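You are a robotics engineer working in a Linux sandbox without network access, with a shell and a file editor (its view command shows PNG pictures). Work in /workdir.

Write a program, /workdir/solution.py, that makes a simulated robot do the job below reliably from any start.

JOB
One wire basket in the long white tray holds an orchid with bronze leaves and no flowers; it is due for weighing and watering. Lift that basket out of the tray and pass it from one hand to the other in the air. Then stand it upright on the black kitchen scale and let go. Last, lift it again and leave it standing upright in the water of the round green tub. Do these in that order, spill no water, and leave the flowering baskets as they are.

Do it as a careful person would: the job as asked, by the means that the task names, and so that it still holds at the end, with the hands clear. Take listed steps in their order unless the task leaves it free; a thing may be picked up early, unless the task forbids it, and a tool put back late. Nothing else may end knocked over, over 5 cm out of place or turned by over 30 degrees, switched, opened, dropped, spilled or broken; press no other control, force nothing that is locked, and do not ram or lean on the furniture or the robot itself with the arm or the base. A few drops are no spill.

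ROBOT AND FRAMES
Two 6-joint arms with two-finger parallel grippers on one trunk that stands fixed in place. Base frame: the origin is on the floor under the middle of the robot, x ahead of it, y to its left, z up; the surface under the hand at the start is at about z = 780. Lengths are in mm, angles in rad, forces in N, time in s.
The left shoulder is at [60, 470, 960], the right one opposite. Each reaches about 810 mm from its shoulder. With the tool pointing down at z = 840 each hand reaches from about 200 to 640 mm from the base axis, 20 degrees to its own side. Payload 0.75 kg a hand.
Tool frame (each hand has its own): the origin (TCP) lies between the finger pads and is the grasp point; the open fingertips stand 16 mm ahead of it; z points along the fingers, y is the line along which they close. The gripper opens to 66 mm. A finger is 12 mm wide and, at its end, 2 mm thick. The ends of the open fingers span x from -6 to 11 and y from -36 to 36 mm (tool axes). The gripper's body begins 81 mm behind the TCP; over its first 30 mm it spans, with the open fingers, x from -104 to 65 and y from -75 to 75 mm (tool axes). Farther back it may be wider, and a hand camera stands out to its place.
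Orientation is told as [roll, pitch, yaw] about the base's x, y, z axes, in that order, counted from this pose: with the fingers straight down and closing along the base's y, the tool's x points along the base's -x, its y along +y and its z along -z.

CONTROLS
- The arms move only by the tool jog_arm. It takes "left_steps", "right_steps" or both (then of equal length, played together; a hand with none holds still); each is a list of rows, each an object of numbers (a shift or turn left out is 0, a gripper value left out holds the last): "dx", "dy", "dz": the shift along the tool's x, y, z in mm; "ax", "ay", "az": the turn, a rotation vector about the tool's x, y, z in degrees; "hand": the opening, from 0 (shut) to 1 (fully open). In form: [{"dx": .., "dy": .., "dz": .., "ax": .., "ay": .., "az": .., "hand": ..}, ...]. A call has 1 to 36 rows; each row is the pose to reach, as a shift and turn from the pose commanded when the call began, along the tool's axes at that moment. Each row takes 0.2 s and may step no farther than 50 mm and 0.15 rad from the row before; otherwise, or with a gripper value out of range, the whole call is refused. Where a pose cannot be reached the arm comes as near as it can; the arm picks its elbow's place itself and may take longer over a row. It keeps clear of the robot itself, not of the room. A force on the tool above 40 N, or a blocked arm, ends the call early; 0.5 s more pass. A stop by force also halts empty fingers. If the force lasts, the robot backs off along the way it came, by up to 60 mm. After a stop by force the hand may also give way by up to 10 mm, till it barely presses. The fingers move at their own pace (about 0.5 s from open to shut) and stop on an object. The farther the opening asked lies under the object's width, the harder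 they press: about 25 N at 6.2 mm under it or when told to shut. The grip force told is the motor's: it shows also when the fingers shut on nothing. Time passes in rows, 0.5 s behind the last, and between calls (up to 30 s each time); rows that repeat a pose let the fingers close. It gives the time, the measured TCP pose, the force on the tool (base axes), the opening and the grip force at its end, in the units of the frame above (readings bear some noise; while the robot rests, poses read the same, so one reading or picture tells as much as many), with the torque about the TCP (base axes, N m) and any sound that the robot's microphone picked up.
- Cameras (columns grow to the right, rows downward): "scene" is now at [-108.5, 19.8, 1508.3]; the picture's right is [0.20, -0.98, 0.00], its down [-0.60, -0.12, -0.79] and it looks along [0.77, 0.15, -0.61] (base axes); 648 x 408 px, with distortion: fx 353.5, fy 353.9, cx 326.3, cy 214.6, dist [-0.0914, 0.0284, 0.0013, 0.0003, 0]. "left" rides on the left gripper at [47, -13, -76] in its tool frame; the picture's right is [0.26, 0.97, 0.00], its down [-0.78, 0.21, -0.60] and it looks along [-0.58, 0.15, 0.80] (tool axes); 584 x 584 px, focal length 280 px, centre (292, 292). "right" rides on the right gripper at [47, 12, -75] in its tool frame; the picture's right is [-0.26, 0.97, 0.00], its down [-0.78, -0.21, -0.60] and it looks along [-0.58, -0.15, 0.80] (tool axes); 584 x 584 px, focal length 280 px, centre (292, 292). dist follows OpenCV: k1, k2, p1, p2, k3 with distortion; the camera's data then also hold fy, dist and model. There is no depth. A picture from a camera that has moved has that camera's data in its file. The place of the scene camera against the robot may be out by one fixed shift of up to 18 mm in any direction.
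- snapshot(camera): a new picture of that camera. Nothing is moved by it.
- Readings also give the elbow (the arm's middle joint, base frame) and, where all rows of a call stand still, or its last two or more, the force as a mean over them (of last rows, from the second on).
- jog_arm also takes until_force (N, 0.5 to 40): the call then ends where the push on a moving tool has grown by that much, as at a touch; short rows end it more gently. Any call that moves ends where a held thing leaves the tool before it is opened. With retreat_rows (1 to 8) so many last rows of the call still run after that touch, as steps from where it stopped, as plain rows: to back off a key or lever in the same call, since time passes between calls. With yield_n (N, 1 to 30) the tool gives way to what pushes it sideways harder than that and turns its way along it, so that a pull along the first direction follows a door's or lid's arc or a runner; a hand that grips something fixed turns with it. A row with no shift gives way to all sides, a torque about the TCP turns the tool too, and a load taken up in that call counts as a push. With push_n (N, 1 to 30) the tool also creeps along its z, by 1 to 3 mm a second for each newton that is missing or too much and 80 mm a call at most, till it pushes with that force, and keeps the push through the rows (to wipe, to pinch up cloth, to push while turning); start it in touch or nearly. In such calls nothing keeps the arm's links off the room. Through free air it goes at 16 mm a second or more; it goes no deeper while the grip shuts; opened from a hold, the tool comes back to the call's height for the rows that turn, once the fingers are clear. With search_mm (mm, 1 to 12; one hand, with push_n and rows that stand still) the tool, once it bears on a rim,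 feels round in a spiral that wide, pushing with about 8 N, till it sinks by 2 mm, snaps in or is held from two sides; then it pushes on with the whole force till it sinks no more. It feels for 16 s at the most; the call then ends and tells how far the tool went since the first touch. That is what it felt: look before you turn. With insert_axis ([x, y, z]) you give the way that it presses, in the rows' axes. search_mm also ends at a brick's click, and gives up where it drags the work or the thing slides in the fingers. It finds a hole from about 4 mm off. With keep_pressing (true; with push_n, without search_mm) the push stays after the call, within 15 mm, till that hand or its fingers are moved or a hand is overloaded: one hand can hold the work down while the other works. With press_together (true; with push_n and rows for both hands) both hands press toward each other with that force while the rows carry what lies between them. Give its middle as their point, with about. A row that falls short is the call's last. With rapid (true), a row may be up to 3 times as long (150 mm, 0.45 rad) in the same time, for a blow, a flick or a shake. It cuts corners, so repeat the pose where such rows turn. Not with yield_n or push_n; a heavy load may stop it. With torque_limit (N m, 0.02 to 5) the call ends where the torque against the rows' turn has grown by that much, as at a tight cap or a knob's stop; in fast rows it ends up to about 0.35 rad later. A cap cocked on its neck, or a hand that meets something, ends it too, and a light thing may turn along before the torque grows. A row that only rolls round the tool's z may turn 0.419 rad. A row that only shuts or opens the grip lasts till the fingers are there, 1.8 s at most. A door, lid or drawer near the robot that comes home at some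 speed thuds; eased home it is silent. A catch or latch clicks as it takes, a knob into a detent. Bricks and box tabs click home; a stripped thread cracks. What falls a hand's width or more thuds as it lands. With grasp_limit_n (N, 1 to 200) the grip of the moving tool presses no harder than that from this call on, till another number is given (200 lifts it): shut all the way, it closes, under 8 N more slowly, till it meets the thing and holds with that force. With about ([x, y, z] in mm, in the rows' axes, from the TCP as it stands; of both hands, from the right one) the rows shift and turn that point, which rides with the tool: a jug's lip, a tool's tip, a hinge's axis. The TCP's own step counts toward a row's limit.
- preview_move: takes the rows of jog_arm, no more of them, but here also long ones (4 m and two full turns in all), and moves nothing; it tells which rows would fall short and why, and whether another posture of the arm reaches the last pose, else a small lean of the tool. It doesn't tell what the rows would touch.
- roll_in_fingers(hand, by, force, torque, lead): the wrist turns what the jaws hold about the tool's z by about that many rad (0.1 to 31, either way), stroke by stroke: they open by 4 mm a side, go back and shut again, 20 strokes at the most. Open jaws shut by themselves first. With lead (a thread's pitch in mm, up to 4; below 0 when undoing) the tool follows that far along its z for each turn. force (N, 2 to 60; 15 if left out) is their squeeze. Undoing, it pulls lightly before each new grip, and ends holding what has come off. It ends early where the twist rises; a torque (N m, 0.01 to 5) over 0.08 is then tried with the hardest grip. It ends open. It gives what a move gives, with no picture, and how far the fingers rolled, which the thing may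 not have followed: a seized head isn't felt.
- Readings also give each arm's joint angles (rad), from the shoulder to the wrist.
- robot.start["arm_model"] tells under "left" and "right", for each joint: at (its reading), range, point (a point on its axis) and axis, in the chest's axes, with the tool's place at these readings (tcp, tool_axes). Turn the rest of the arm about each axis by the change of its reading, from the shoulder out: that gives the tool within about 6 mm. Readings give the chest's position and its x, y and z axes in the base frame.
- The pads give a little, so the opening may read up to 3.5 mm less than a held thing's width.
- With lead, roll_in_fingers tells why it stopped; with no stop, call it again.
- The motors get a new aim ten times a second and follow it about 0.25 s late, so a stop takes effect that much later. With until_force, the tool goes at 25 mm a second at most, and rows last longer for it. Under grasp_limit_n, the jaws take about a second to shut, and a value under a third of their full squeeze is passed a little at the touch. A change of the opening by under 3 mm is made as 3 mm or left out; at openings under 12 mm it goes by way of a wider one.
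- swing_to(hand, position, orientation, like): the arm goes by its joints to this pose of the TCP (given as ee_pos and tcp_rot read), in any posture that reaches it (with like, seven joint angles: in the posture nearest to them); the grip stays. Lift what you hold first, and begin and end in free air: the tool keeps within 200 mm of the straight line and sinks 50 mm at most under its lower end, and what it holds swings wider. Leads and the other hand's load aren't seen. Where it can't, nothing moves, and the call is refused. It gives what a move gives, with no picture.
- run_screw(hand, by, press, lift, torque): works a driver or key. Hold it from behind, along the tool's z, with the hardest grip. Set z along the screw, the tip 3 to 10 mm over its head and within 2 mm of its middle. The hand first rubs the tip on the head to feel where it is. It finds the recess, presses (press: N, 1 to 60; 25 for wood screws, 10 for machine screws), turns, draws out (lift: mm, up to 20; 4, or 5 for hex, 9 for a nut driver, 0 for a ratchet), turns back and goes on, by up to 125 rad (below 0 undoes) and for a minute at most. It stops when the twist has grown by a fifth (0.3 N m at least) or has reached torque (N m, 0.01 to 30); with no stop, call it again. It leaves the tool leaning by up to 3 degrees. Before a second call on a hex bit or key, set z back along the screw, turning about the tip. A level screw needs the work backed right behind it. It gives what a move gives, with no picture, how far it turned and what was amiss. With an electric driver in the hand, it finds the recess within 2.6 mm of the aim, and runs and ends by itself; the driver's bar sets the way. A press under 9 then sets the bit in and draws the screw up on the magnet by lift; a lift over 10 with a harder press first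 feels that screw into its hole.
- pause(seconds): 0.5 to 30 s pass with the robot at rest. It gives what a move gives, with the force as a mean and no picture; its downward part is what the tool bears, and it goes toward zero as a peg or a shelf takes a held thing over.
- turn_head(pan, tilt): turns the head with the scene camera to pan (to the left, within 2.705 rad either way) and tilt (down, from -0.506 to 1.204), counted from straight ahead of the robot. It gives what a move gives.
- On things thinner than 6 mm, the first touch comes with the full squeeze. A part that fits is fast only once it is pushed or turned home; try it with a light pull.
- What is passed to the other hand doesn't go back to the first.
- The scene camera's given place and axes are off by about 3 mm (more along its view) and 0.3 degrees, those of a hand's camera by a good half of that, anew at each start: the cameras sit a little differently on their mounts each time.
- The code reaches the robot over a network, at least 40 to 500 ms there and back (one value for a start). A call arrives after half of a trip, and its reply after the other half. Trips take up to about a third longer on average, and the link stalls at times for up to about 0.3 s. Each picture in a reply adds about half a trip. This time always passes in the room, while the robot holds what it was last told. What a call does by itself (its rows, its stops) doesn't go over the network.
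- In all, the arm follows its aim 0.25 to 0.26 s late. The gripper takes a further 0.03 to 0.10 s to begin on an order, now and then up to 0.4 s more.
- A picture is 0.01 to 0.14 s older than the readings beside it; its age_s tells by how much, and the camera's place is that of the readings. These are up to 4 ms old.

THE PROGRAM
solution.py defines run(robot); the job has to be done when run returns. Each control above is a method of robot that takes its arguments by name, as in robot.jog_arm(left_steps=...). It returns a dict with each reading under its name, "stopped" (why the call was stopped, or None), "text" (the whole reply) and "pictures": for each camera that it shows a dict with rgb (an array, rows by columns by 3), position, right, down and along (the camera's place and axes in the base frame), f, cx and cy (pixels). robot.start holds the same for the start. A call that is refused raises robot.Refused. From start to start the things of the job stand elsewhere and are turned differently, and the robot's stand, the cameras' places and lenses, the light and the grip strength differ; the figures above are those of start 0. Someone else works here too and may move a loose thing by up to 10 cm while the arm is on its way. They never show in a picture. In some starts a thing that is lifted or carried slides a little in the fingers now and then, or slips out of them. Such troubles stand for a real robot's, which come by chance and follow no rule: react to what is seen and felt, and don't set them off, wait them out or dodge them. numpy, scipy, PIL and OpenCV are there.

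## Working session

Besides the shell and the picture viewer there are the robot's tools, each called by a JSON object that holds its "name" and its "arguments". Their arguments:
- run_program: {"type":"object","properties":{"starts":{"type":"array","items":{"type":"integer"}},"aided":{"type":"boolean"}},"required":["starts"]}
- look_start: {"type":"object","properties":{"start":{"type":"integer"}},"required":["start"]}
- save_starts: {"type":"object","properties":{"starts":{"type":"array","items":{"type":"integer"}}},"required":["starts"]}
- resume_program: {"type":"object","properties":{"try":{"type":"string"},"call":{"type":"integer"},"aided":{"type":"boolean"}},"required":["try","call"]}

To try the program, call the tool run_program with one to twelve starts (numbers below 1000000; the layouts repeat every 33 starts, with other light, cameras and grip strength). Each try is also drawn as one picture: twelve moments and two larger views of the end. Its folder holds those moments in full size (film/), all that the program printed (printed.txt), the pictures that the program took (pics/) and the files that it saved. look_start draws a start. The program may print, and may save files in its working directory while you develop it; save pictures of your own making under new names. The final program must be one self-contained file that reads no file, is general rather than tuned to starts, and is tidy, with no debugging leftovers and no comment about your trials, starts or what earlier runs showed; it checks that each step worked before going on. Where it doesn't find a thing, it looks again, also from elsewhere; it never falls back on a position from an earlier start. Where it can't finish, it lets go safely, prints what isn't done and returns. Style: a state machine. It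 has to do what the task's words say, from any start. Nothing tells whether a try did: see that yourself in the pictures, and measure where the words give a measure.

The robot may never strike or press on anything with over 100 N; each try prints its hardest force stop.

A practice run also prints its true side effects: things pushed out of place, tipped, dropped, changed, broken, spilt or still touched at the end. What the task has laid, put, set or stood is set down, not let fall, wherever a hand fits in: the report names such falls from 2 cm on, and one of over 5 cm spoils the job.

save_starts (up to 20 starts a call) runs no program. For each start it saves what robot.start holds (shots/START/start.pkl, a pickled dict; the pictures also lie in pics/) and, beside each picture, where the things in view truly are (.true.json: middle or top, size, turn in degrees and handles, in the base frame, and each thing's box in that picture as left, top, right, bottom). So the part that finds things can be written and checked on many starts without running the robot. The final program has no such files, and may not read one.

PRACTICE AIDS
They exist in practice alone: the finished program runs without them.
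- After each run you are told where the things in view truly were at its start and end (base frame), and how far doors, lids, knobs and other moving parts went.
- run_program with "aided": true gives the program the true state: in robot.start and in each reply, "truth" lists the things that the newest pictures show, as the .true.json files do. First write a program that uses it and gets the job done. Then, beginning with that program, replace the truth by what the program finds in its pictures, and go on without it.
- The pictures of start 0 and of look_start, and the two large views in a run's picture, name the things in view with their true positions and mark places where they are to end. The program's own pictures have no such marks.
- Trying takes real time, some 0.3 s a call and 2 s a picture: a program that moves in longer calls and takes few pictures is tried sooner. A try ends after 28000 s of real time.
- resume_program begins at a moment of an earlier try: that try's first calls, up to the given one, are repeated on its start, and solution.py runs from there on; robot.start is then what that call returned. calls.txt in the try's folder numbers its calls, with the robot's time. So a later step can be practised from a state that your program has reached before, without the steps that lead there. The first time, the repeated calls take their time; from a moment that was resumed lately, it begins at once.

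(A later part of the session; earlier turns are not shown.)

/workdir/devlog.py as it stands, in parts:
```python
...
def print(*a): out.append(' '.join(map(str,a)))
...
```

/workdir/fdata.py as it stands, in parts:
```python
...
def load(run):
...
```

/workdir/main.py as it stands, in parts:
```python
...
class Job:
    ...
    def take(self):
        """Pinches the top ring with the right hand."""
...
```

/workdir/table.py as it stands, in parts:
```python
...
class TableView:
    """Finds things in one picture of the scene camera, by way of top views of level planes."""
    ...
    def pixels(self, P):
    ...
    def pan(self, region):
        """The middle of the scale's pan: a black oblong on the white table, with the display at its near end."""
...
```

```bash
cd /workdir; cat wire.py table.py devlog.py
```

```text
from collections import Counter, namedtuple

import cv2
import numpy as np
from scipy.interpolate import CubicSpline
from scipy.ndimage import map_coordinates
from scipy.spatial.transform import Rotation


def turn(v):
    return Rotation.from_rotvec(v).as_matrix()


def rotvec(R):
    return Rotation.from_matrix(R).as_rotvec()


def unit(v):
    return v / np.linalg.norm(v, axis=-1, keepdims=True)


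UP = np.array([0.0, 0.0, 1.0])
WIRE = 2.6


def hanger_model():
    """Points and tangents along the ring, the four loops and the four hanger wires."""
    a = np.linspace(0, 2 * np.pi, 27)
    curves = [np.c_[12.2 * np.cos(a) - 0.3, 0.7 - 2.6 * np.cos(a), 22.2 + 12.5 * np.sin(a)]]
    a = np.linspace(-2.2, 2.2, 16)
    out = 15.7 + 12.2 * np.cos(a) + 1.65 * np.sin(a)
    up = 5.9 - 2.6 * np.cos(a) + 7.75 * np.sin(a)
    levels = [-150, -120, -90, -60, -35, -18, -6]
    z = np.linspace(-140, -14, 22)
    spread = CubicSpline(levels, [61.0, 56.6, 45.9, 31.6, 18.0, 9.5, 4.9])(z)
    lean = np.outer(CubicSpline(levels, [9.1, 8.2, 7.2, 5.2, 2.9, 1.55, 0.7])(z), [-0.3, 1])
    for c, s in ((1, 0), (0, 1), (-1, 0), (0, -1)):
        curves.append(np.c_[out * c, out * s, up])
        curves.append(np.c_[np.outer(spread, [c, s]) + lean, z])
    return (np.vstack([(c[1:] + c[:-1]) / 2 for c in curves]),
            unit(np.vstack([c[1:] - c[:-1] for c in curves])))


POINTS, TANGENTS = hanger_model()
KNOT = POINTS[:, 2] > -55
CONE = unit(np.array([0.025, -0.083, 1]))
MARGIN = 110
BRIGHT = np.log(120)

# A hanger as seen: its collar and axes, the share of its wires seen, and the lead over the fit turned by a quarter.
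Sight = namedtuple('Sight', 'place axes share lead')


class WireView:
    """Finds the basket's hanger in one picture of a hand camera."""

    def __init__(self, pic, tool, gap):
        self.f, self.centre = pic['f'], np.array([pic['cx'], pic['cy']])
        self.place, self.axes = np.array(pic['position']), np.array([pic['right'], pic['down'], pic['along']])
        self.eye, self.to_tool, self.gap = (self.place - tool[0]) @ tool[1], self.axes @ tool[1], gap
        white = pic['rgb'].min(axis=2).astype(np.float32)
        self.grey = cv2.GaussianBlur(np.log(white + 20), (0, 0), 0.7)
        grain = np.abs(self.grey - cv2.GaussianBlur(self.grey, (0, 0), 2.5))
        self.noise = 0.05 + 4 * cv2.medianBlur(np.clip(grain * 1000, 0, 255).astype(np.uint8), 41) / 1000
        self.size = np.array(white.shape[::-1])

    def pixels(self, P):
        return P[..., :2] / np.maximum(P[..., 2:], 5) * self.f + self.centre

    def behind_fingers(self, P):
        """Which points of the camera's frame the hand's own wedge-shaped fingers hide."""
        rays = P @ self.to_tool
        thickness = np.array([0, 4, 9, 15] * 2)[:, None]
        faces = np.repeat([-1, 1], 4)[:, None] * (self.gap / 2 + thickness)
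        share = (faces - self.eye[1]) / (rays[:, 1] + 1e-9)
        x, back = self.eye[0] + share * rays[:, 0], 15 - self.eye[2] - share * rays[:, 2]
        inside = (back > 3 * thickness - 6 * (thickness > 0)) & (x > -0.19 * back) & (x < 9.5 + 0.27 * back)
        return (inside & (share > 0) & (share < 1)).any(0)

    def outline(self, R, t):
        """Pixels, normals and widths of the model's wires, and which of them can be seen."""
        P = POINTS @ R.T + t
        u = self.pixels(P)
        d = (self.pixels(P + 0.1 * TANGENTS @ R.T) - u) * P[:, 2:] / (0.1 * self.f)
        seen = (np.linalg.norm(d, axis=1) > 0.3) & (P[:, 2] > 25) & (u > 4).all(1) & (u < self.size - 5).all(1)
        d = unit(d + 1e-9)
        return u, np.c_[-d[:, 1], d[:, 0]], WIRE * self.f / np.maximum(P[:, 2], 25), seen & ~self.behind_fingers(P)

    @staticmethod
    def evidence(left, middle, right, noise):
        """0 to 1: how clearly a line stands out lighter than its sides, or darker against a bright ground."""
        low, high = np.minimum(left, right), np.maximum(left, right)
        light = middle - 0.75 * high - 0.25 * low
        dark = (0.75 * low + 0.25 * high - middle) * np.clip((low - BRIGHT) / 0.25, 0, 1)
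        line = np.maximum(np.maximum(light, dark), 0)
        return line ** 2 / (line ** 2 + noise ** 2)

    def line_maps(self, width):
        """Half-size maps of line evidence for eight directions."""
        maps = []
        for a in np.arange(8) * np.pi / 8:
            n = np.array([np.cos(a), np.sin(a)])
            y, x = np.mgrid[-7:8, -7:8]
            across, along = x * n[0] + y * n[1], y * n[0] - x * n[1]
            kernel = np.exp(-0.5 * (across / (0.2 * width + 0.2)) ** 2 - 0.5 * (along / 2.2) ** 2)
            g = cv2.filter2D(self.grey, -1, (kernel / kernel.sum()).astype(np.float32))
            sides = [cv2.warpAffine(g, np.c_[np.eye(2), s * n * (width / 2 + 2)], tuple(self.size),
                                    borderMode=cv2.BORDER_REPLICATE) for s in (-1, 1)]
            e = self.evidence(sides[0], g, sides[1], self.noise).astype(np.float32)
            e = cv2.GaussianBlur(cv2.dilate(e, np.ones((3, 3))), (0, 0), 1.5)
            maps.append(cv2.resize(e - cv2.blur(e, (41, 41)), None, fx=0.5, fy=0.5, interpolation=cv2.INTER_AREA))
        return np.pad(maps, ((0, 0), (MARGIN, MARGIN), (MARGIN, MARGIN)))

    def slide(self, maps, R, t, span):
        """Shifts the knot by up to 2 * span pixels to where it matches best: votes, rotation, place."""
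        u, n, _, seen = self.outline(R, t)
        use = seen & KNOT
        bins = np.round(np.arctan2(n[use, 1], n[use, 0]) / (np.pi / 8)).astype(int) % 8
        votes = np.zeros((2 * span + 1,) * 2, np.float32)
        for b, (x, y) in zip(bins, (u[use] / 2).astype(int) + MARGIN - span):
            votes += maps[b, y:y + 2 * span + 1, x:x + 2 * span + 1]
        _, best, _, (x, y) = cv2.minMaxLoc(votes)
        return best, R, t + np.array([x - span, y - span, 0]) * 2 * t[2] / self.f

    def match(self, R, t, search):
        """For each model point the nearest wire across it: pixel, normal, evidence and whether it is in view."""
        u, n, w, seen = self.outline(R, t)
        shifts = np.arange(-search, search + 0.01, 0.33)

        def grey(off):
            p = u[:, None] + n[:, None] * (shifts + off[:, None])[..., None]
            return map_coordinates(self.grey, [p[..., 1], p[..., 0]], order=1, mode='nearest')

        noise = map_coordinates(self.noise, [u[:, 1], u[:, 0]], order=0, mode='nearest')[:, None]
        middle = (grey(-0.3 * w) + grey(0 * w) + grey(0.3 * w)) / 3
        left, right = grey(-w / 2 - 1.8), grey(w / 2 + 1.8)
        e = self.evidence(left, middle, right, noise)
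        j = (e * np.abs(2 * middle - left - right) * np.exp(-0.5 * (shifts / search) ** 2)).argmax(1)
        return u + n * shifts[j][:, None], n, e[np.arange(len(j)), j] * seen, seen

    def refine(self, R, t, up, lean, searches):
        """Fits the pose to the wires. The basket's axis is expected within about lean rad of up."""
        for search in searches:
            search *= max(1, 110 / np.linalg.norm(t)) if search > 2 else 1
            q, n, e, _ = self.match(R, t, search)
            for _ in range(3):
                arm = POINTS @ R.T
                P = arm + t
                depth = np.maximum(P[:, 2:], 5)
                miss = ((self.pixels(P) - q) * n).sum(1)
                g = np.c_[n, -(n * P[:, :2] / depth).sum(1)] * self.f / depth
                J = np.c_[np.cross(arm, g), g]
                w = e ** 2 / (1 + (2.5 * miss / search) ** 2)
                A, b = J.T @ (J * w[:, None]) + np.diag([50.0] * 3 + [0.01] * 3), -J.T @ (w * miss)
                A[:3, :3] += (np.eye(3) - np.outer(up, up)) * (2.5 / lean) ** 2
                b[:3] += np.cross(R[:, 2], up) * (2.5 / lean) ** 2
                x = np.linalg.solve(A, b)
                R, t = turn(x[:3]) @ R, t + x[3:]
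        return self.rate(R, t) + (R, t)

    def rate(self, R, t):
        """How much wire the pose explains, with overlapping wires counted once, and the share seen of the knot."""
        u, n, e, seen = self.match(R, t, 0.7)
        close = np.exp(-((u[:, None] - u) ** 2).sum(-1) / (4 * self.f / np.linalg.norm(t)) ** 2) * (n @ n.T) ** 2
        weight = seen * np.where(KNOT, 1, 0.6) / close.sum(1)
        return (weight * (e - 0.2)).sum(), (weight * e)[KNOT].sum() / max(weight[KNOT].sum(), 25)

    def find(self, place, axes, reach, twist, lean):
        """The best fit within reach mm of a pose of the base frame, and within twist rad about its axis."""
        R, t = self.axes @ axes, self.axes @ (place - self.place)
        if t[2] < 30:
            return Sight(place, axes, 0.0, 0.0)
        up, best = R[:, 2], lambda fit: fit[0]
        across = unit(np.cross(up, t))
        maps = self.line_maps(WIRE * self.f / t[2])
        steps = int(min(reach / np.linalg.norm(t), 0.35) / 0.07 + 0.5)
        scales = np.exp(0.07 * np.arange(-steps, steps + 1))
        span = int(np.clip(reach * self.f / t[2] / 2, 6, MARGIN))
        leans = (-lean, 0, lean)
        turns = np.linspace(-twist, twist, 2 * int(twist / 0.25) + 3)
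        turned = [turn(across * pitch) @ R @ turn(CONE * a) for a in turns for pitch in leans]
        votes = sorted((max((self.slide(maps, Rt, t * s, span) for s in scales), key=best) for Rt in turned), key=best)
        places = []
        for _, _, other in votes[::-1]:
            if len(places) < 3 and all(np.linalg.norm(unit(other) - unit(p)) > 0.05 for p in places):
                places.append(other)
        fits = [self.refine(Rt, t, up, lean, (7, 5, 4, 3, 2)) for Rt in turned]
        for t in places:
            starts = [max((self.slide(maps, turn(unit(t) * roll) @ Rt, t * s, 6) for roll in leans
                           for s in (0.9, 0.95, 1, 1.05, 1.1)), key=best) for Rt in turned]
            fits += [self.refine(Rc, tc, up, lean, (5, 4, 3, 2)) for _, Rc, tc in sorted(starts, key=best)[-12:]]
        quarters = range(4 if twist > 1 else 1)
        for _ in range(2):
            _, _, R, t = max(fits, key=best)
            fits += [self.refine(R @ turn(CONE * (quarter * np.pi / 2 + a)), t * s, up, lean, (5, 3, 2, 1.5))
                     for quarter in quarters for a, s in ((0, 1), (-0.12, 1), (0.12, 1), (0, 0.95), (0, 1.05))]
        score, share, R, t = max(fits, key=best)
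        crosswise = max((fit[0] for fit in fits if abs(fit[2][:, 0] @ R[:, 0]) < 0.5), default=0)
        return Sight(self.axes.T @ t + self.place, self.axes.T @ R, share, score - crosswise)
from arm import *

TABLE_Z, PAN_Z, FLOOR_Z, RIM_Z = 780.0, 798.0, 784.0, 883.0
CELL = 2.5
GRID = np.stack(np.meshgrid(np.arange(100, 1150, CELL), np.arange(-650, 1050, CELL), indexing='ij'), axis=-1)
PATCH = np.stack(np.meshgrid(*[np.arange(-80, 81) * CELL] * 2, indexing='ij'), axis=-1)
RADIUS = np.linalg.norm(PATCH, axis=-1)


def ramp(value, low, high):
    return np.clip((value - low) / (high - low), 0, 1).astype(np.float32)


def mean_over(image, shape):
    """The mean of a top view over a shape laid around each of its cells."""
    return cv2.filter2D(image, -1, (shape / shape.sum()).astype(np.float32), borderType=cv2.BORDER_CONSTANT)


def outlined(image, beyond):
    """How well a top view fills a shape up to its edge and no farther; beyond is the distance out from that edge."""
    return mean_over(image, (beyond < 0) * (0.2 + (beyond > -20))) - mean_over(image, (beyond > 0) & (beyond < 20))


def around(place, radius):
    return np.linalg.norm(GRID - place[:2], axis=-1) < radius


def peak(score):
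    cell = np.unravel_index(score.argmax(), score.shape)
    return score[cell], GRID[cell]


class TableView:
    """Finds things in one picture of the scene camera, by way of top views of level planes."""

    def __init__(self, pic):
        self.pic, self.eye = pic, np.array(pic['position'])
        self.axes = np.array([pic['right'], pic['down'], pic['along']])
        rgb = pic['rgb'].astype(np.float32)
        light = rgb.mean(axis=2)
        white = np.percentile(light, 94)
        tint = np.median((rgb / (light[..., None] + 1))[(light > 0.55 * white) & (rgb.max(axis=2) < 245)], axis=0)
        self.rgb = rgb / tint / white

    def pixels(self, P):
        C = (P - self.eye) @ self.axes.T
        x, y = np.moveaxis(np.clip(C[..., :2] / np.maximum(C[..., 2:], 1), -1.6, 1.6), -1, 0)
        k1, k2, p1, p2, k3 = self.pic.get('dist', [0] * 5)
        r2 = x * x + y * y
        radial = 1 + r2 * (k1 + r2 * (k2 + r2 * k3))
        u = self.pic['cx'] + self.pic['f'] * (x * radial + 2 * p1 * x * y + p2 * (r2 + 2 * x * x))
        v = self.pic['cy'] + self.pic.get('fy', self.pic['f']) * (y * radial + p1 * (r2 + 2 * y * y) + 2 * p2 * x * y)
        return np.stack([u, v], axis=-1).astype(np.float32)

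    def plan(self, z):
        """The red, green and blue planes of the top view at height z."""
        u = self.pixels(np.dstack([GRID, np.full(GRID.shape[:2], z)]))
        return np.moveaxis(cv2.remap(self.rgb.astype(np.float32), u, None, cv2.INTER_LINEAR), -1, 0)

    def carried(self, P, z):
        """Where points appear in the top view at height z."""
        return (self.eye + (P - self.eye) * (self.eye[2] - z) / (self.eye[2] - P[..., 2:]))[..., :2]

    def pan(self, region):
        """The middle of the scale's pan: a black oblong on the white table, with the display at its near end."""
        dark = ramp(self.plan((TABLE_Z + PAN_Z) / 2).mean(axis=0), 0.55, 0.35)
        fits = []
        for angle in np.radians(np.arange(-45, 46, 5)):
            along = np.array([np.cos(angle), np.sin(angle)])
            beyond = np.maximum(np.abs(PATCH @ along) - 115, np.abs(PATCH @ [-along[1], along[0]]) - 86)
            fits.append(peak(region * outlined(dark, beyond)) + (along,))
        score, middle, along = max(fits, key=lambda fit: fit[0])
        self.score = score #dev
        return np.r_[middle + 18 * along, PAN_Z] if score > 0.42 else None

    def tub(self, region):
        """The middle of the tub's floor: the outline of a mint green, tapering wall, which dark things may hide."""
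        r, g, b = self.plan(RIM_Z)
        mint = ramp((g - r) / (g + 0.01), 0.04, 0.1) * ramp(b / (g + 0.01), 0.7, 0.8) * ramp(g - b, -0.02, 0.01) * ramp(g, 0.15, 0.25)
        hidden = (1 - mint) * ramp(g, 0.5, 0.4)
        share, middle = peak(region * mean_over(mint, RADIUS < 100))
        near = around(middle, 100)
        for _ in range(2):
            foot = self.carried(np.r_[middle, TABLE_Z], RIM_Z) - middle
            beyond = np.min([np.linalg.norm(PATCH - s * foot, axis=-1) - 100 + 30 * s for s in np.linspace(0, 1, 9)], axis=0)
            score, middle = peak(near * outlined(mint + 0.5 * hidden, beyond))
        self.score = score, share #dev
        return np.r_[middle, FLOOR_Z] if score > 0.35 and share > 0.25 else None

    def rim(self, foot, yaw=None):
        """Where the foot of an upright basket is that stands about at foot, by the white wire of its rim."""
        light = np.log(self.plan(foot[2] + 70).min(axis=0) + 0.1)
        wires = ramp(cv2.morphologyEx(light, cv2.MORPH_TOPHAT, (RADIUS[77:-77, 77:-77] < 8).astype(np.uint8)), 0.05, 0.5)
        corners = 0 if yaw is None else np.cos(4 * (np.arctan2(PATCH[..., 1], PATCH[..., 0]) - yaw))
        off = np.abs(RADIUS - 55 - 5 * corners)
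        score = mean_over(wires, off < 2.5) - mean_over(wires, (off > 5) & (off < 12))
        score, middle = peak(score * around(foot, 45))
        self.score = score #dev
        return np.r_[middle, foot[2]] if score > 0.15 else None

    def baskets(self):
        """Feet of the baskets on a white ground, strongest first: brown patches with white all round them."""
        r, g, b = self.plan(FLOOR_Z + 30)
        ground = cv2.morphologyEx(cv2.blur(g, (5, 5)), cv2.MORPH_CLOSE, (RADIUS[45:-45, 45:-45] < 85).astype(np.uint8))
        brown = ramp(g / (ground + 0.01), 0.65, 0.35) * ramp(ground, 0.45, 0.6) * ramp((r - b) / (r + 0.1), -0.02, 0.1)
        brown *= ramp(r - g, -0.02, 0.01)
        score = mean_over(brown, RADIUS < 45)
        feet = []
        self.dbg = score.copy(); self.scores = [] #dev
        while score.max() > 0.3:
            self.scores.append(score.max()) #dev
            middle = peak(score)[1]
            rise = self.carried(np.r_[middle, FLOOR_Z + 60], FLOOR_Z + 30) - middle
            beyond = np.min([np.linalg.norm(PATCH - s * rise, axis=-1) - 40 for s in np.linspace(-1, 1, 7)], axis=0)
            front = (beyond > 0) & (beyond < 20) & (PATCH @ rise < 0)
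            foot = peak(around(middle, 80) * (mean_over(brown, beyond < 0) - mean_over(brown, front)))[1]
            feet.append(np.r_[foot, FLOOR_Z])
            for point in [middle, foot, foot + rise, foot + 2 * rise]:
                score[around(point, 90)] = 0
        return feet

    def flowerless(self, foot):
        """Whether the space round a basket is all in view and shows no pink or red flowers."""
        r, g, b = np.moveaxis(self.rgb, -1, 0)
        petals = np.argwhere((r - g > 0.2) & (r > 1.45 * g) & (b > 0.93 * g))[:, ::-1]
        size = np.linalg.norm(foot - self.eye) / self.pic['f']
        stem = self.pixels(foot + np.outer(np.arange(40, 260, 10), UP))
        apart = np.linalg.norm(stem[:, None] - petals, axis=-1).min(axis=0) * size
        border = np.minimum(stem, r.shape[::-1] - stem).min() * size
        return border > 100 and (apart < 115).sum() * size ** 2 < 120
import pickle,numpy as np
np.set_printoptions(precision=1,suppress=True,linewidth=170)
log=[];moves=[];G={};out=[]
def print(*a): out.append(' '.join(map(str,a)))
def bear(v): return np.degrees(np.arctan2(v[1],v[0]))
def strip(d): return {a:b for a,b in d.items() if a not in('pictures','truth')}
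def thing(now,n):
    t=[t for t in now.get('truth') or [] if t['name']==n]
    return t[0] if t else None
def tb(now):
    b=thing(now,'bronze wing basket')
    if not b: return ''
    return f" TRUE {np.array(b['handles'][0])} yaw {b['yaw']+45:.0f} tilt {b['tilt']} foot {b['foot_top_z'][0]:.0f}"
def called(link,name,kw):
    now=link.now;moves.append((name,kw,strip(now)))
    if name=='snapshot': log.append(dict(cam=kw['camera'],tag=G.get('state',''),pic=now['pictures'][kw['camera']],truth=now.get('truth'),r=strip(now),call=len(moves)))
    snd=[l for l in now['text'].split('\n') if 'sound' in l]
    if now['stopped'] or snd: print('!!',len(moves),name,(now['stopped'] or '')[:90],snd)
def state(job,s):
    G['state']=s.__name__;n=job.bot.now
    print(f"== {s.__name__} t={n['time']:.0f} call {len(moves)} gaps {n['left_finger_gap']} {n['right_finger_gap']} N {n['left_gripper_force']} {n['right_gripper_force']}")
def found(job,name,f,view):
    now=job.bot.now;t=thing(now,{'scale':'kitchen scale pan','tub':'soak tub'}.get(name,'bronze wing basket'))
    t=t and np.array(t.get('top') or t['centre'])
    print(f' [{len(log)-1}] found',name,f,' '.join('%.2f'%x for x in np.ravel(getattr(view,'score',0))),'' if t is None or f is None else f'err {(f-t)[:2]}',tb(now) if name!='basket' else '')
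    log[-1]['found']=(name,f)
def seen(job,A,S,ok,prior):
    log[-1]['fit']=tuple(S);log[-1]['prior']=prior;p,R=A.pose()
    print(f' [{len(log)-1}] {A.side[0].upper()} {"ok" if ok else "NO"} %.2f %.0f'%(S.share,S.lead),S.place,'d%.0f'%np.linalg.norm(S.place-prior[0]),'tool',R.T@(S.place-p),'yaw %.0f'%bear(S.axes[:,0]),'up',S.axes[:2,2]*57.3,'head %.0f'%bear(R[:,2]),'gap',A.gap(),tb(job.bot.now))
def note(job,text): print(' ',text,G.pop('low',''))
def lowered(A,b): G['low']=G.get('low','')+' %.0f'%b
def save():
    open('dev.txt','w').write('\n'.join(out)+'\n');pickle.dump((log,moves),open('log.pkl','wb'))
class Replay:
    """Answers the first n calls from a logged run, then goes to the robot."""
    def __init__(s,robot,run,n):
        s.r,s.n,s.i=robot,n,0;s.log,s.moves=pickle.load(open(f'/workdir/runs/{run}/log.pkl','rb'));s.Refused=robot.Refused
        s.start=dict(s.log[0]['r']);st=pickle.load(open(f'/workdir/shots/{run.split("start")[1]}/start.pkl','rb'));s.start={**s.start,**st}
    def __getattr__(s,name):
        def f(**kw):
            s.i+=1
            if s.i>s.n: return getattr(s.r,name)(**kw)
            n,k,r=s.moves[s.i-1];assert n==name,(s.i,n,name);r=dict(r)
            for l in s.log:
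                if l['call']==s.i: r['pictures']={l['cam']:l['pic']};r['truth']=l['truth']
            return r
        return f
def flexed(A,*a):
    n=A.bot.now;p,R=A.pose();print('  flex',np.degrees(a).round(),p.round(),np.degrees(A.joints())[[1,3,5]].round(),'dip %.0f'%np.degrees(-np.arcsin(R[2,2])),'F',np.round(n[A.side+'_contact_force']),'tau',A.strain())
```

```bash
cd /workdir; cat > fin.py <<'E'
import sys,glob,pickle,numpy as np
np.set_printoptions(precision=0,suppress=True)
def th(t,n):
    for x in t or []:
        if x['name']==n: return x
for pre in sys.argv[1:]:
  for d in sorted(glob.glob(f'runs/{pre}*')):
    try: log,moves=pickle.load(open(d+'/log.pkl','rb'))
    except Exception as e: continue
    tub=pan=None;onpan=intub=None;take=[]
    for l in log:
        t=l['truth'];tub=th(t,'soak tub') or tub;pan=th(t,'kitchen scale pan') or pan;b=th(t,'bronze wing basket')
        if not b: continue
        c=np.array(b.get('centre') or b.get('top'));z=b['foot_top_z'][0]
        if l['tag']=='take': take.append(z)
        if abs(z-798)<2 and l['tag']=='weigh': onpan=c[:2]-np.array(pan.get('top') or pan['centre'])[:2]
        if l['tag']=='finish': intub=(c[:2]-np.array(tub.get('top') or tub['centre'])[:2],b['tilt'],z)
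    print(d,'take foot',min(take) if take else None,'on pan',onpan,'in tub',intub, 't',moves[-1][2]['time'])
print(b);print(tub);print(pan)
E
python3 fin.py 013 014 015 018
```

```text
runs/013_start1 take foot 842.0 on pan [14. -3.] in tub (array([  3., -14.]), 0, 784.0) t 181.7
runs/013_start2 take foot 848.0 on pan [12.  8.] in tub (array([ 1., -8.]), 0, 784.0) t 212.4
runs/013_start4 take foot 854.0 on pan [ 19. -12.] in tub (array([ -1., -24.]), 0, 784.0) t 194.5
runs/013_start5 take foot 852.0 on pan [ 9. 17.] in tub (array([-5., -6.]), 0, 784.0) t 196.7
runs/014_start10 take foot 849.0 on pan [ 2. -8.] in tub (array([ 4., -5.]), 0, 784.0) t 227.6
runs/014_start11 take foot 843.0 on pan [31.  5.] in tub (array([ 17., -12.]), 0, 784.0) t 173.8
runs/014_start12 take foot 853.0 on pan [ 4. -4.] in tub (array([-26.,  -9.]), 0, 784.0) t 197.5
runs/014_start13 take foot 839.0 on pan [14.  2.] in tub (array([ 2., -7.]), 0, 784.0) t 179.5
runs/014_start6 take foot 858.0 on pan [1. 4.] in tub (array([12.,  0.]), 0, 784.0) t 179.0
runs/014_start8 take foot 828.0 on pan [34.  2.] in tub (array([-26., -15.]), 0, 784.0) t 375.7
runs/015_start10 take foot 851.0 on pan [15.  1.] in tub (array([ -5., -15.]), 0, 784.0) t 200.9
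runs/015_start14 take foot 852.0 on pan [19. -1.] in tub (array([ -5., -17.]), 0, 784.0) t 208.3
runs/015_start15 take foot 844.0 on pan [7. 7.] in tub (array([-20., -18.]), 0, 784.0) t 171.2
runs/015_start16 take foot 841.0 on pan [ 4. -5.] in tub (array([  2., -16.]), 0, 784.0) t 182.1
runs/015_start17 take foot 850.0 on pan [12.  3.] in tub (array([ 7., -5.]), 0, 784.0) t 174.3
runs/015_start18 take foot 845.0 on pan [18. -3.] in tub (array([-2., -7.]), 0, 784.0) t 213.1
runs/015_start19 take foot None on pan None in tub None t 68.4
runs/015_start8 take foot 850.0 on pan [26.  4.] in tub (array([-6., -7.]), 0, 784.0) t 233.3
runs/018_start19 take foot 858.0 on pan [12. 19.] in tub (array([ 10., -11.]), 0, 784.0) t 210.4
runs/018_start41 take foot 850.0 on pan [44. 18.] in tub (array([13., 17.]), 0, 784.0) t 227.2
runs/018_start51 take foot 838.0 on pan [18.  1.] in tub (array([  1., -11.]), 0, 784.0) t 227.6
runs/018_start52 take foot 859.0 on pan [14. 15.] in tub (array([ 16., -10.]), 0, 784.0) t 215.2
{'name': 'bronze wing basket', 'centre': [546.0, -260.0, 913.0], 'size': [104.0, 104.0, 259.0], 'yaw': -140.0, 'tilt': 0, 'foot_top_z': [784.0, 1043.0], 'handles': [[537.0, -263.0, 1007.0]]}
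{'name': 'soak tub', 'top': [530.0, -250.0, 784.0], 'size': [126.0, 126.0], 'yaw': -90.0}
{'name': 'kitchen scale pan', 'top': [428.0, -30.0, 798.0], 'size': [146.0, 140.0], 'yaw': -90.0}
```

View /workdir/runs/018_start41/film.png

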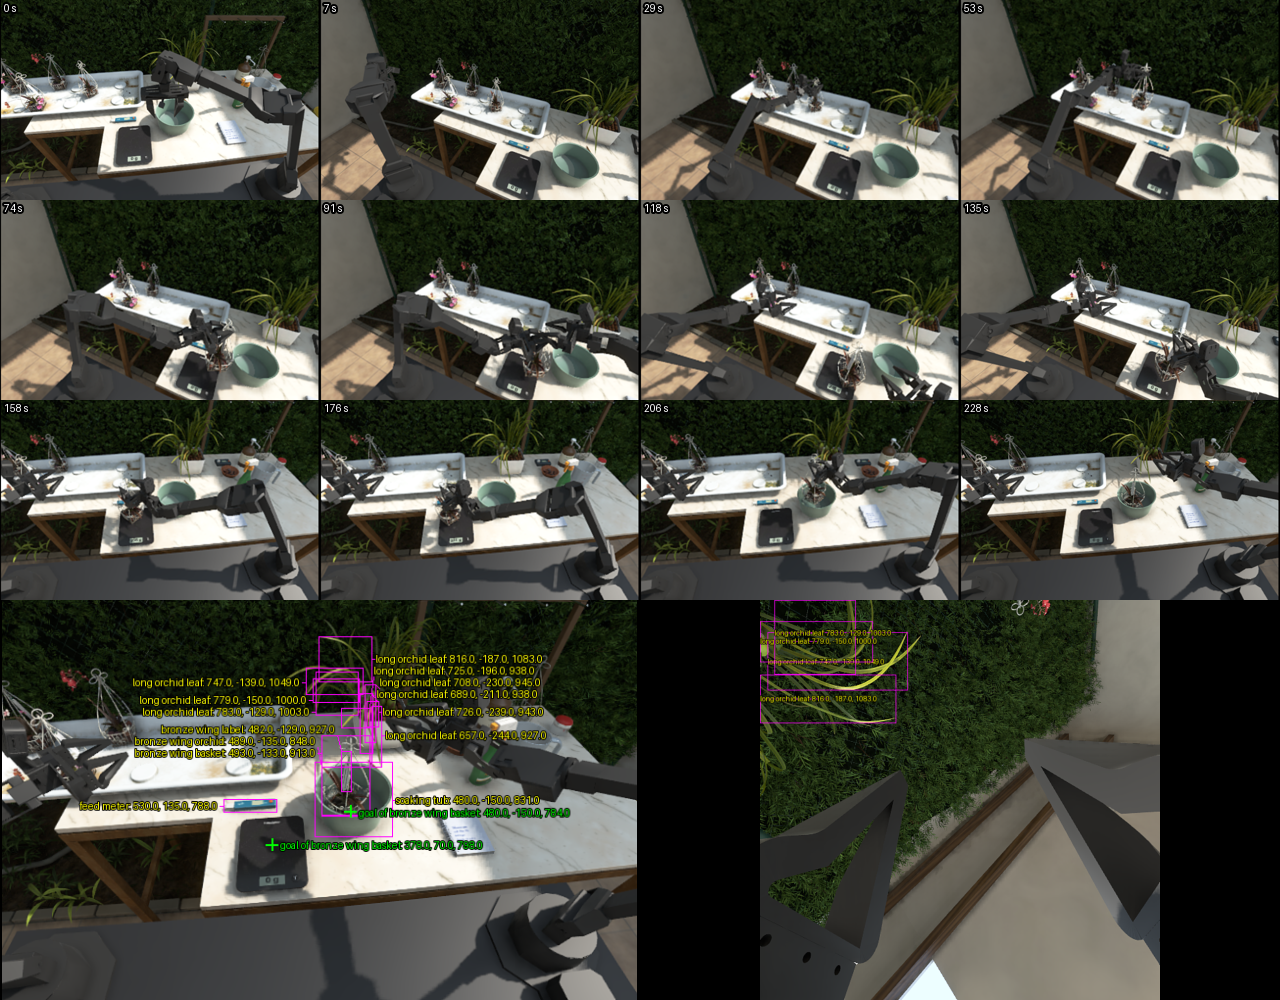

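```bash
cd /workdir; grep -H "found rim" runs/01[3458]*/dev.txt | sed 's/runs\///; s/\/dev.txt: */ /' | cut -c1-140; cat show.py
```

```text
013_start1 [16] found rim [367.5  42.5 863.8] 0.15 err [-3.5  4.5]  TRUE [ 371.   41. 1089.] yaw 111 tilt 4 foot 861
013_start1 [20] found rim [385.  70. 798.] 0.33 err [-7.  3.]  TRUE [ 400.   71. 1021.] yaw 94 tilt 0 foot 798
013_start2 [16] found rim [372.5  30.  856.3] 0.24 err [0.5 2. ]  TRUE [ 375.   30. 1089.] yaw 114 tilt 3 foot 862
013_start2 [20] found rim [382.5  75.  798. ] 0.26 err [-7.5 -3. ]  TRUE [ 398.   82. 1021.] yaw 96 tilt 0 foot 798
013_start4 [16] found rim None 0.13   TRUE [ 399.   56. 1097.] yaw -107 tilt 6 foot 868
013_start4 [20] found rim [400.  65. 798.] 0.35 err [3. 7.]  TRUE [ 389.   57. 1021.] yaw -106 tilt 0 foot 798
013_start5 [16] found rim None 0.13   TRUE [ 390.   53. 1097.] yaw 111 tilt 1 foot 873
013_start5 [20] found rim [382.5  97.5 798. ] 0.28 err [-4.5 10.5]  TRUE [ 395.   91. 1021.] yaw 91 tilt 0 foot 798
014_start10 [20] found rim [397.5 115.  919. ] 0.18 err [-5.5 12. ]  TRUE [ 415.   97. 1148.] yaw 38 tilt 3 foot 923
014_start10 [24] found rim [375.   67.5 798. ] 0.42 err [-5.   5.5]  TRUE [ 388.   57. 1021.] yaw 38 tilt 0 foot 798
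014_start11 [16] found rim [375.  -17.5 869.5] 0.19 err [-18.   -0.5]  TRUE [ 384.  -20. 1086.] yaw -108 tilt 2 foot 861
014_start11 [20] found rim [462.5  25.  798. ] 0.26 err [3.5 0. ]  TRUE [ 451.   24. 1021.] yaw -106 tilt 0 foot 798
014_start12 [16] found rim [437.5   5.  866.6] 0.26 err [ 2.5 -1. ]  TRUE [ 430.    7. 1097.] yaw -110 tilt 3 foot 871
014_start12 [20] found rim [480.   12.5 798. ] 0.31 err [-2.  -3.5]  TRUE [ 473.   16. 1021.] yaw -111 tilt 0 foot 798
014_start13 [17] found rim [382.5  -5.  867.5] 0.31 err [ 1.5 10. ]  TRUE [ 386.  -16. 1090.] yaw 113 tilt 4 foot 862
014_start13 [21] found rim [447.5 -20.  798. ] 0.30 err [5.5 8. ]  TRUE [ 450.  -26. 1021.] yaw 85 tilt 0 foot 798
014_start6 [16] found rim [402.5  65.  872.9] 0.16 err [4.5 6. ]  TRUE [ 388.   61. 1100.] yaw -107 tilt 2 foot 876
014_start6 [20] found rim [377.5  85.  798. ] 0.41 err [-1.5 11. ]  TRUE [ 370.   73. 1021.] yaw -105 tilt 0 foot 798
014_start8 [45] found rim [335.   20.  882.5] 0.24 err [-24.  -7.]  TRUE [ 355.   26. 1101.] yaw -107 tilt 3 foot 874
014_start8 [49] found rim [410.  70. 798.] 0.29 err [-2. -2.]  TRUE [ 403.   71. 1021.] yaw -106 tilt 0 foot 798
015_start10 [18] found rim [367.5  72.5 877.4] 0.17 err [-17.5  13.5]  TRUE [ 395.   55. 1101.] yaw 91 tilt 5 foot 873
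015_start10 [22] found rim [385.  75. 798.] 0.32 err [-8.  4.]  TRUE [ 401.   75. 1021.] yaw 93 tilt 0 foot 798
015_start14 [14] found rim [425.   50.  891.1] 0.21 err [2. 1.]  TRUE [ 409.   48. 1112.] yaw -91 tilt 3 foot 885
015_start14 [18] found rim [450.   72.5 798. ] 0.29 err [3.  3.5]  TRUE [ 439.   66. 1021.] yaw -94 tilt 0 foot 798
015_start15 [14] found rim [405.   -5.  863.8] 0.17 err [-1.  2.]  TRUE [ 403.  -10. 1093.] yaw -89 tilt 3 foot 865
015_start15 [18] found rim [435.  -17.5 798. ] 0.28 err [0.  5.5]  TRUE [ 427.  -25. 1021.] yaw -96 tilt 0 foot 798
015_start16 [15] found rim [372.5  55.  856.7] 0.28 err [19.5 13. ]  TRUE [ 357.   42. 1100.] yaw 113 tilt 4 foot 873
015_start16 [19] found rim [387.5  70.  798. ] 0.35 err [5.5 5. ]  TRUE [ 390.   69. 1021.] yaw 95 tilt 0 foot 798
015_start17 [14] found rim [410. -10. 877.] 0.17 err [5. 2.]  TRUE [ 398.  -16. 1100.] yaw -91 tilt 1 foot 876
015_start17 [18] found rim [442.5  22.5 798. ] 0.32 err [ 2.5 -0.5]  TRUE [ 431.   21. 1021.] yaw -97 tilt 0 foot 798
015_start18 [14] found rim [362.5  35.  878.5] 0.25 err [-2.5  4. ]  TRUE [ 367.   31. 1101.] yaw 112 tilt 5 foot 872
015_start18 [18] found rim [392.5  65.  798. ] 0.34 err [-3.5 -2. ]  TRUE [ 405.   70. 1021.] yaw 91 tilt 0 foot 798
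015_start8 [15] found rim [342.5  17.5 875.8] 0.17 err [-18.5  -5.5]  TRUE [ 358.   17. 1101.] yaw -94 tilt 4 foot 874
015_start8 [19] found rim [405.   72.5 798. ] 0.27 err [ 1.  -1.5]  TRUE [ 396.   71. 1021.] yaw -92 tilt 0 foot 798
018_start19 [15] found rim [417.5   7.5 887.2] 0.18 err [ 5.5 -7.5]  TRUE [ 407.    8. 1112.] yaw -66 tilt 1 foot 888
018_start19 [19] found rim [445. -15. 798.] 0.22 err [ 5. -4.]  TRUE [ 432.  -14. 1021.] yaw -91 tilt 0 foot 798
018_start41 [21] found rim [297.5  25.  873.5] 0.18 err [-39.5 -12. ]  TRUE [ 336.   31. 1091.] yaw -93 tilt 5 foot 862
018_start41 [25] found rim [387.5  62.5 798. ] 0.18 err [-34.5 -25.5]  TRUE [ 414.   85. 1021.] yaw -92 tilt 0 foot 798
018_start51 [15] found rim [372.5  57.5 870. ] 0.22 err [ 1.5 15.5]  TRUE [ 373.   39. 1094.] yaw 112 tilt 7 foot 866
018_start51 [19] found rim [397.5  80.  798. ] 0.37 err [1.5 9. ]  TRUE [ 404.   75. 1021.] yaw 91 tilt 0 foot 798
018_start52 [15] found rim [410.   -5.  882.8] 0.19 err [ 2. -7.]  TRUE [ 404.   -4. 1110.] yaw -74 tilt 2 foot 885
018_start52 [19] found rim [442.5 -22.5 798. ] 0.25 err [ 0.5 -7.5]  TRUE [ 433.  -18. 1021.] yaw -95 tilt 0 foot 798
import sys,glob;sys.path.insert(0,'/workdir')
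from wire import *
import pickle
log,moves=pickle.load(open(glob.glob(f'runs/{sys.argv[1]}/log.pkl')[0],'rb'))
idx=[int(a) for a in sys.argv[2:]]
if not idx: print([(i,l['cam'][0],l['tag']) for i,l in enumerate(log)]);sys.exit()
ims=[]
for i in idx:
    l=log[i];pic=l['pic'];im=pic['rgb'][:,:,::-1].copy()
    if 'fit' in l:
        p,R=l['fit'][:2];P=(POINTS@R.T+p-pic['position'])@np.array([pic['right'],pic['down'],pic['along']]).T;u=P[:,:2]/P[:,2:]*pic['f']+292
        for x,y in u: cv2.circle(im,(int(x+.5),int(y+.5)),1,(0,0,255),-1)
    if l['cam']!='scene': im=im[::-1,::-1].copy()
    else: im=np.pad(im[:,32:616],((88,88),(0,0),(0,0)))
    cv2.putText(im,f"{i} {l['cam']} {l['tag']} "+('%.2f'%l['fit'][2] if 'fit' in l else ''),(5,20),0,.6,(0,255,255),2);ims.append(im)
n=3 if len(ims)!=4 else 2
while len(ims)%n and len(ims)>n: ims.append(ims[0]*0)
cv2.imwrite('v/a.png',np.vstack([np.hstack(ims[i:i+n]) for i in range(0,len(ims),n)]))
```

```bash
cd /workdir; cat > rimdata.py <<'E'
import sys,glob,pickle,numpy as np
out=[]
for pre in ('013','014','015','018')+tuple(sys.argv[1:]):
  for d in sorted(glob.glob(f'runs/{pre}*')):
    try: log,moves=pickle.load(open(d+'/log.pkl','rb'))
    except Exception as e: continue
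    last=None
    for i,l in enumerate(log):
        if 'fit' in l and l['cam']=='right': last=l
        if l['cam']=='scene' and l['tag'] in('weigh','soak','finish'):
            out.append(dict(run=d[5:],i=i,l=l,last={k:v for k,v in last.items() if k!='pic'}))
pickle.dump(out,open('rimdata.pkl','wb'));print(len(out))
E
python3 rimdata.py
cat > rimview.py <<'E'
import sys,pickle
from table import *
D=pickle.load(open('rimdata.pkl','rb'))
def th(t,n):
    for x in t or []:
        if x['name']==n: return x
sel=[d for d in D if any(a in d['run'] for a in sys.argv[1:])]
ims=[]
for d in sel:
    l=d['l'];v=TableView(l['pic']);b=th(l['truth'],'bronze wing basket')
    k=np.array(b['handles'][0]);u=v.pixels(k-[0,0,100]).astype(int)
    im=np.pad(l['pic']['rgb'],((100,100),(100,100),(0,0)))[u[1]+20:u[1]+180,u[0]+40:u[0]+160,::-1]
    im=cv2.resize(im,None,fx=2.6,fy=2.6,interpolation=cv2.INTER_CUBIC)
    cv2.putText(im,f"{d['run']} {d['i']} {l['tag']}",(5,20),0,.5,(0,255,255),1);ims.append(im)
n=6
while len(ims)%n: ims.append(ims[0]*0)
cv2.imwrite('v/a.png',np.vstack([np.hstack(ims[i:i+n]) for i in range(0,len(ims),n)]))
E
python3 rimview.py 018_start41 015_start16 014_start11
```

```text
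126
```

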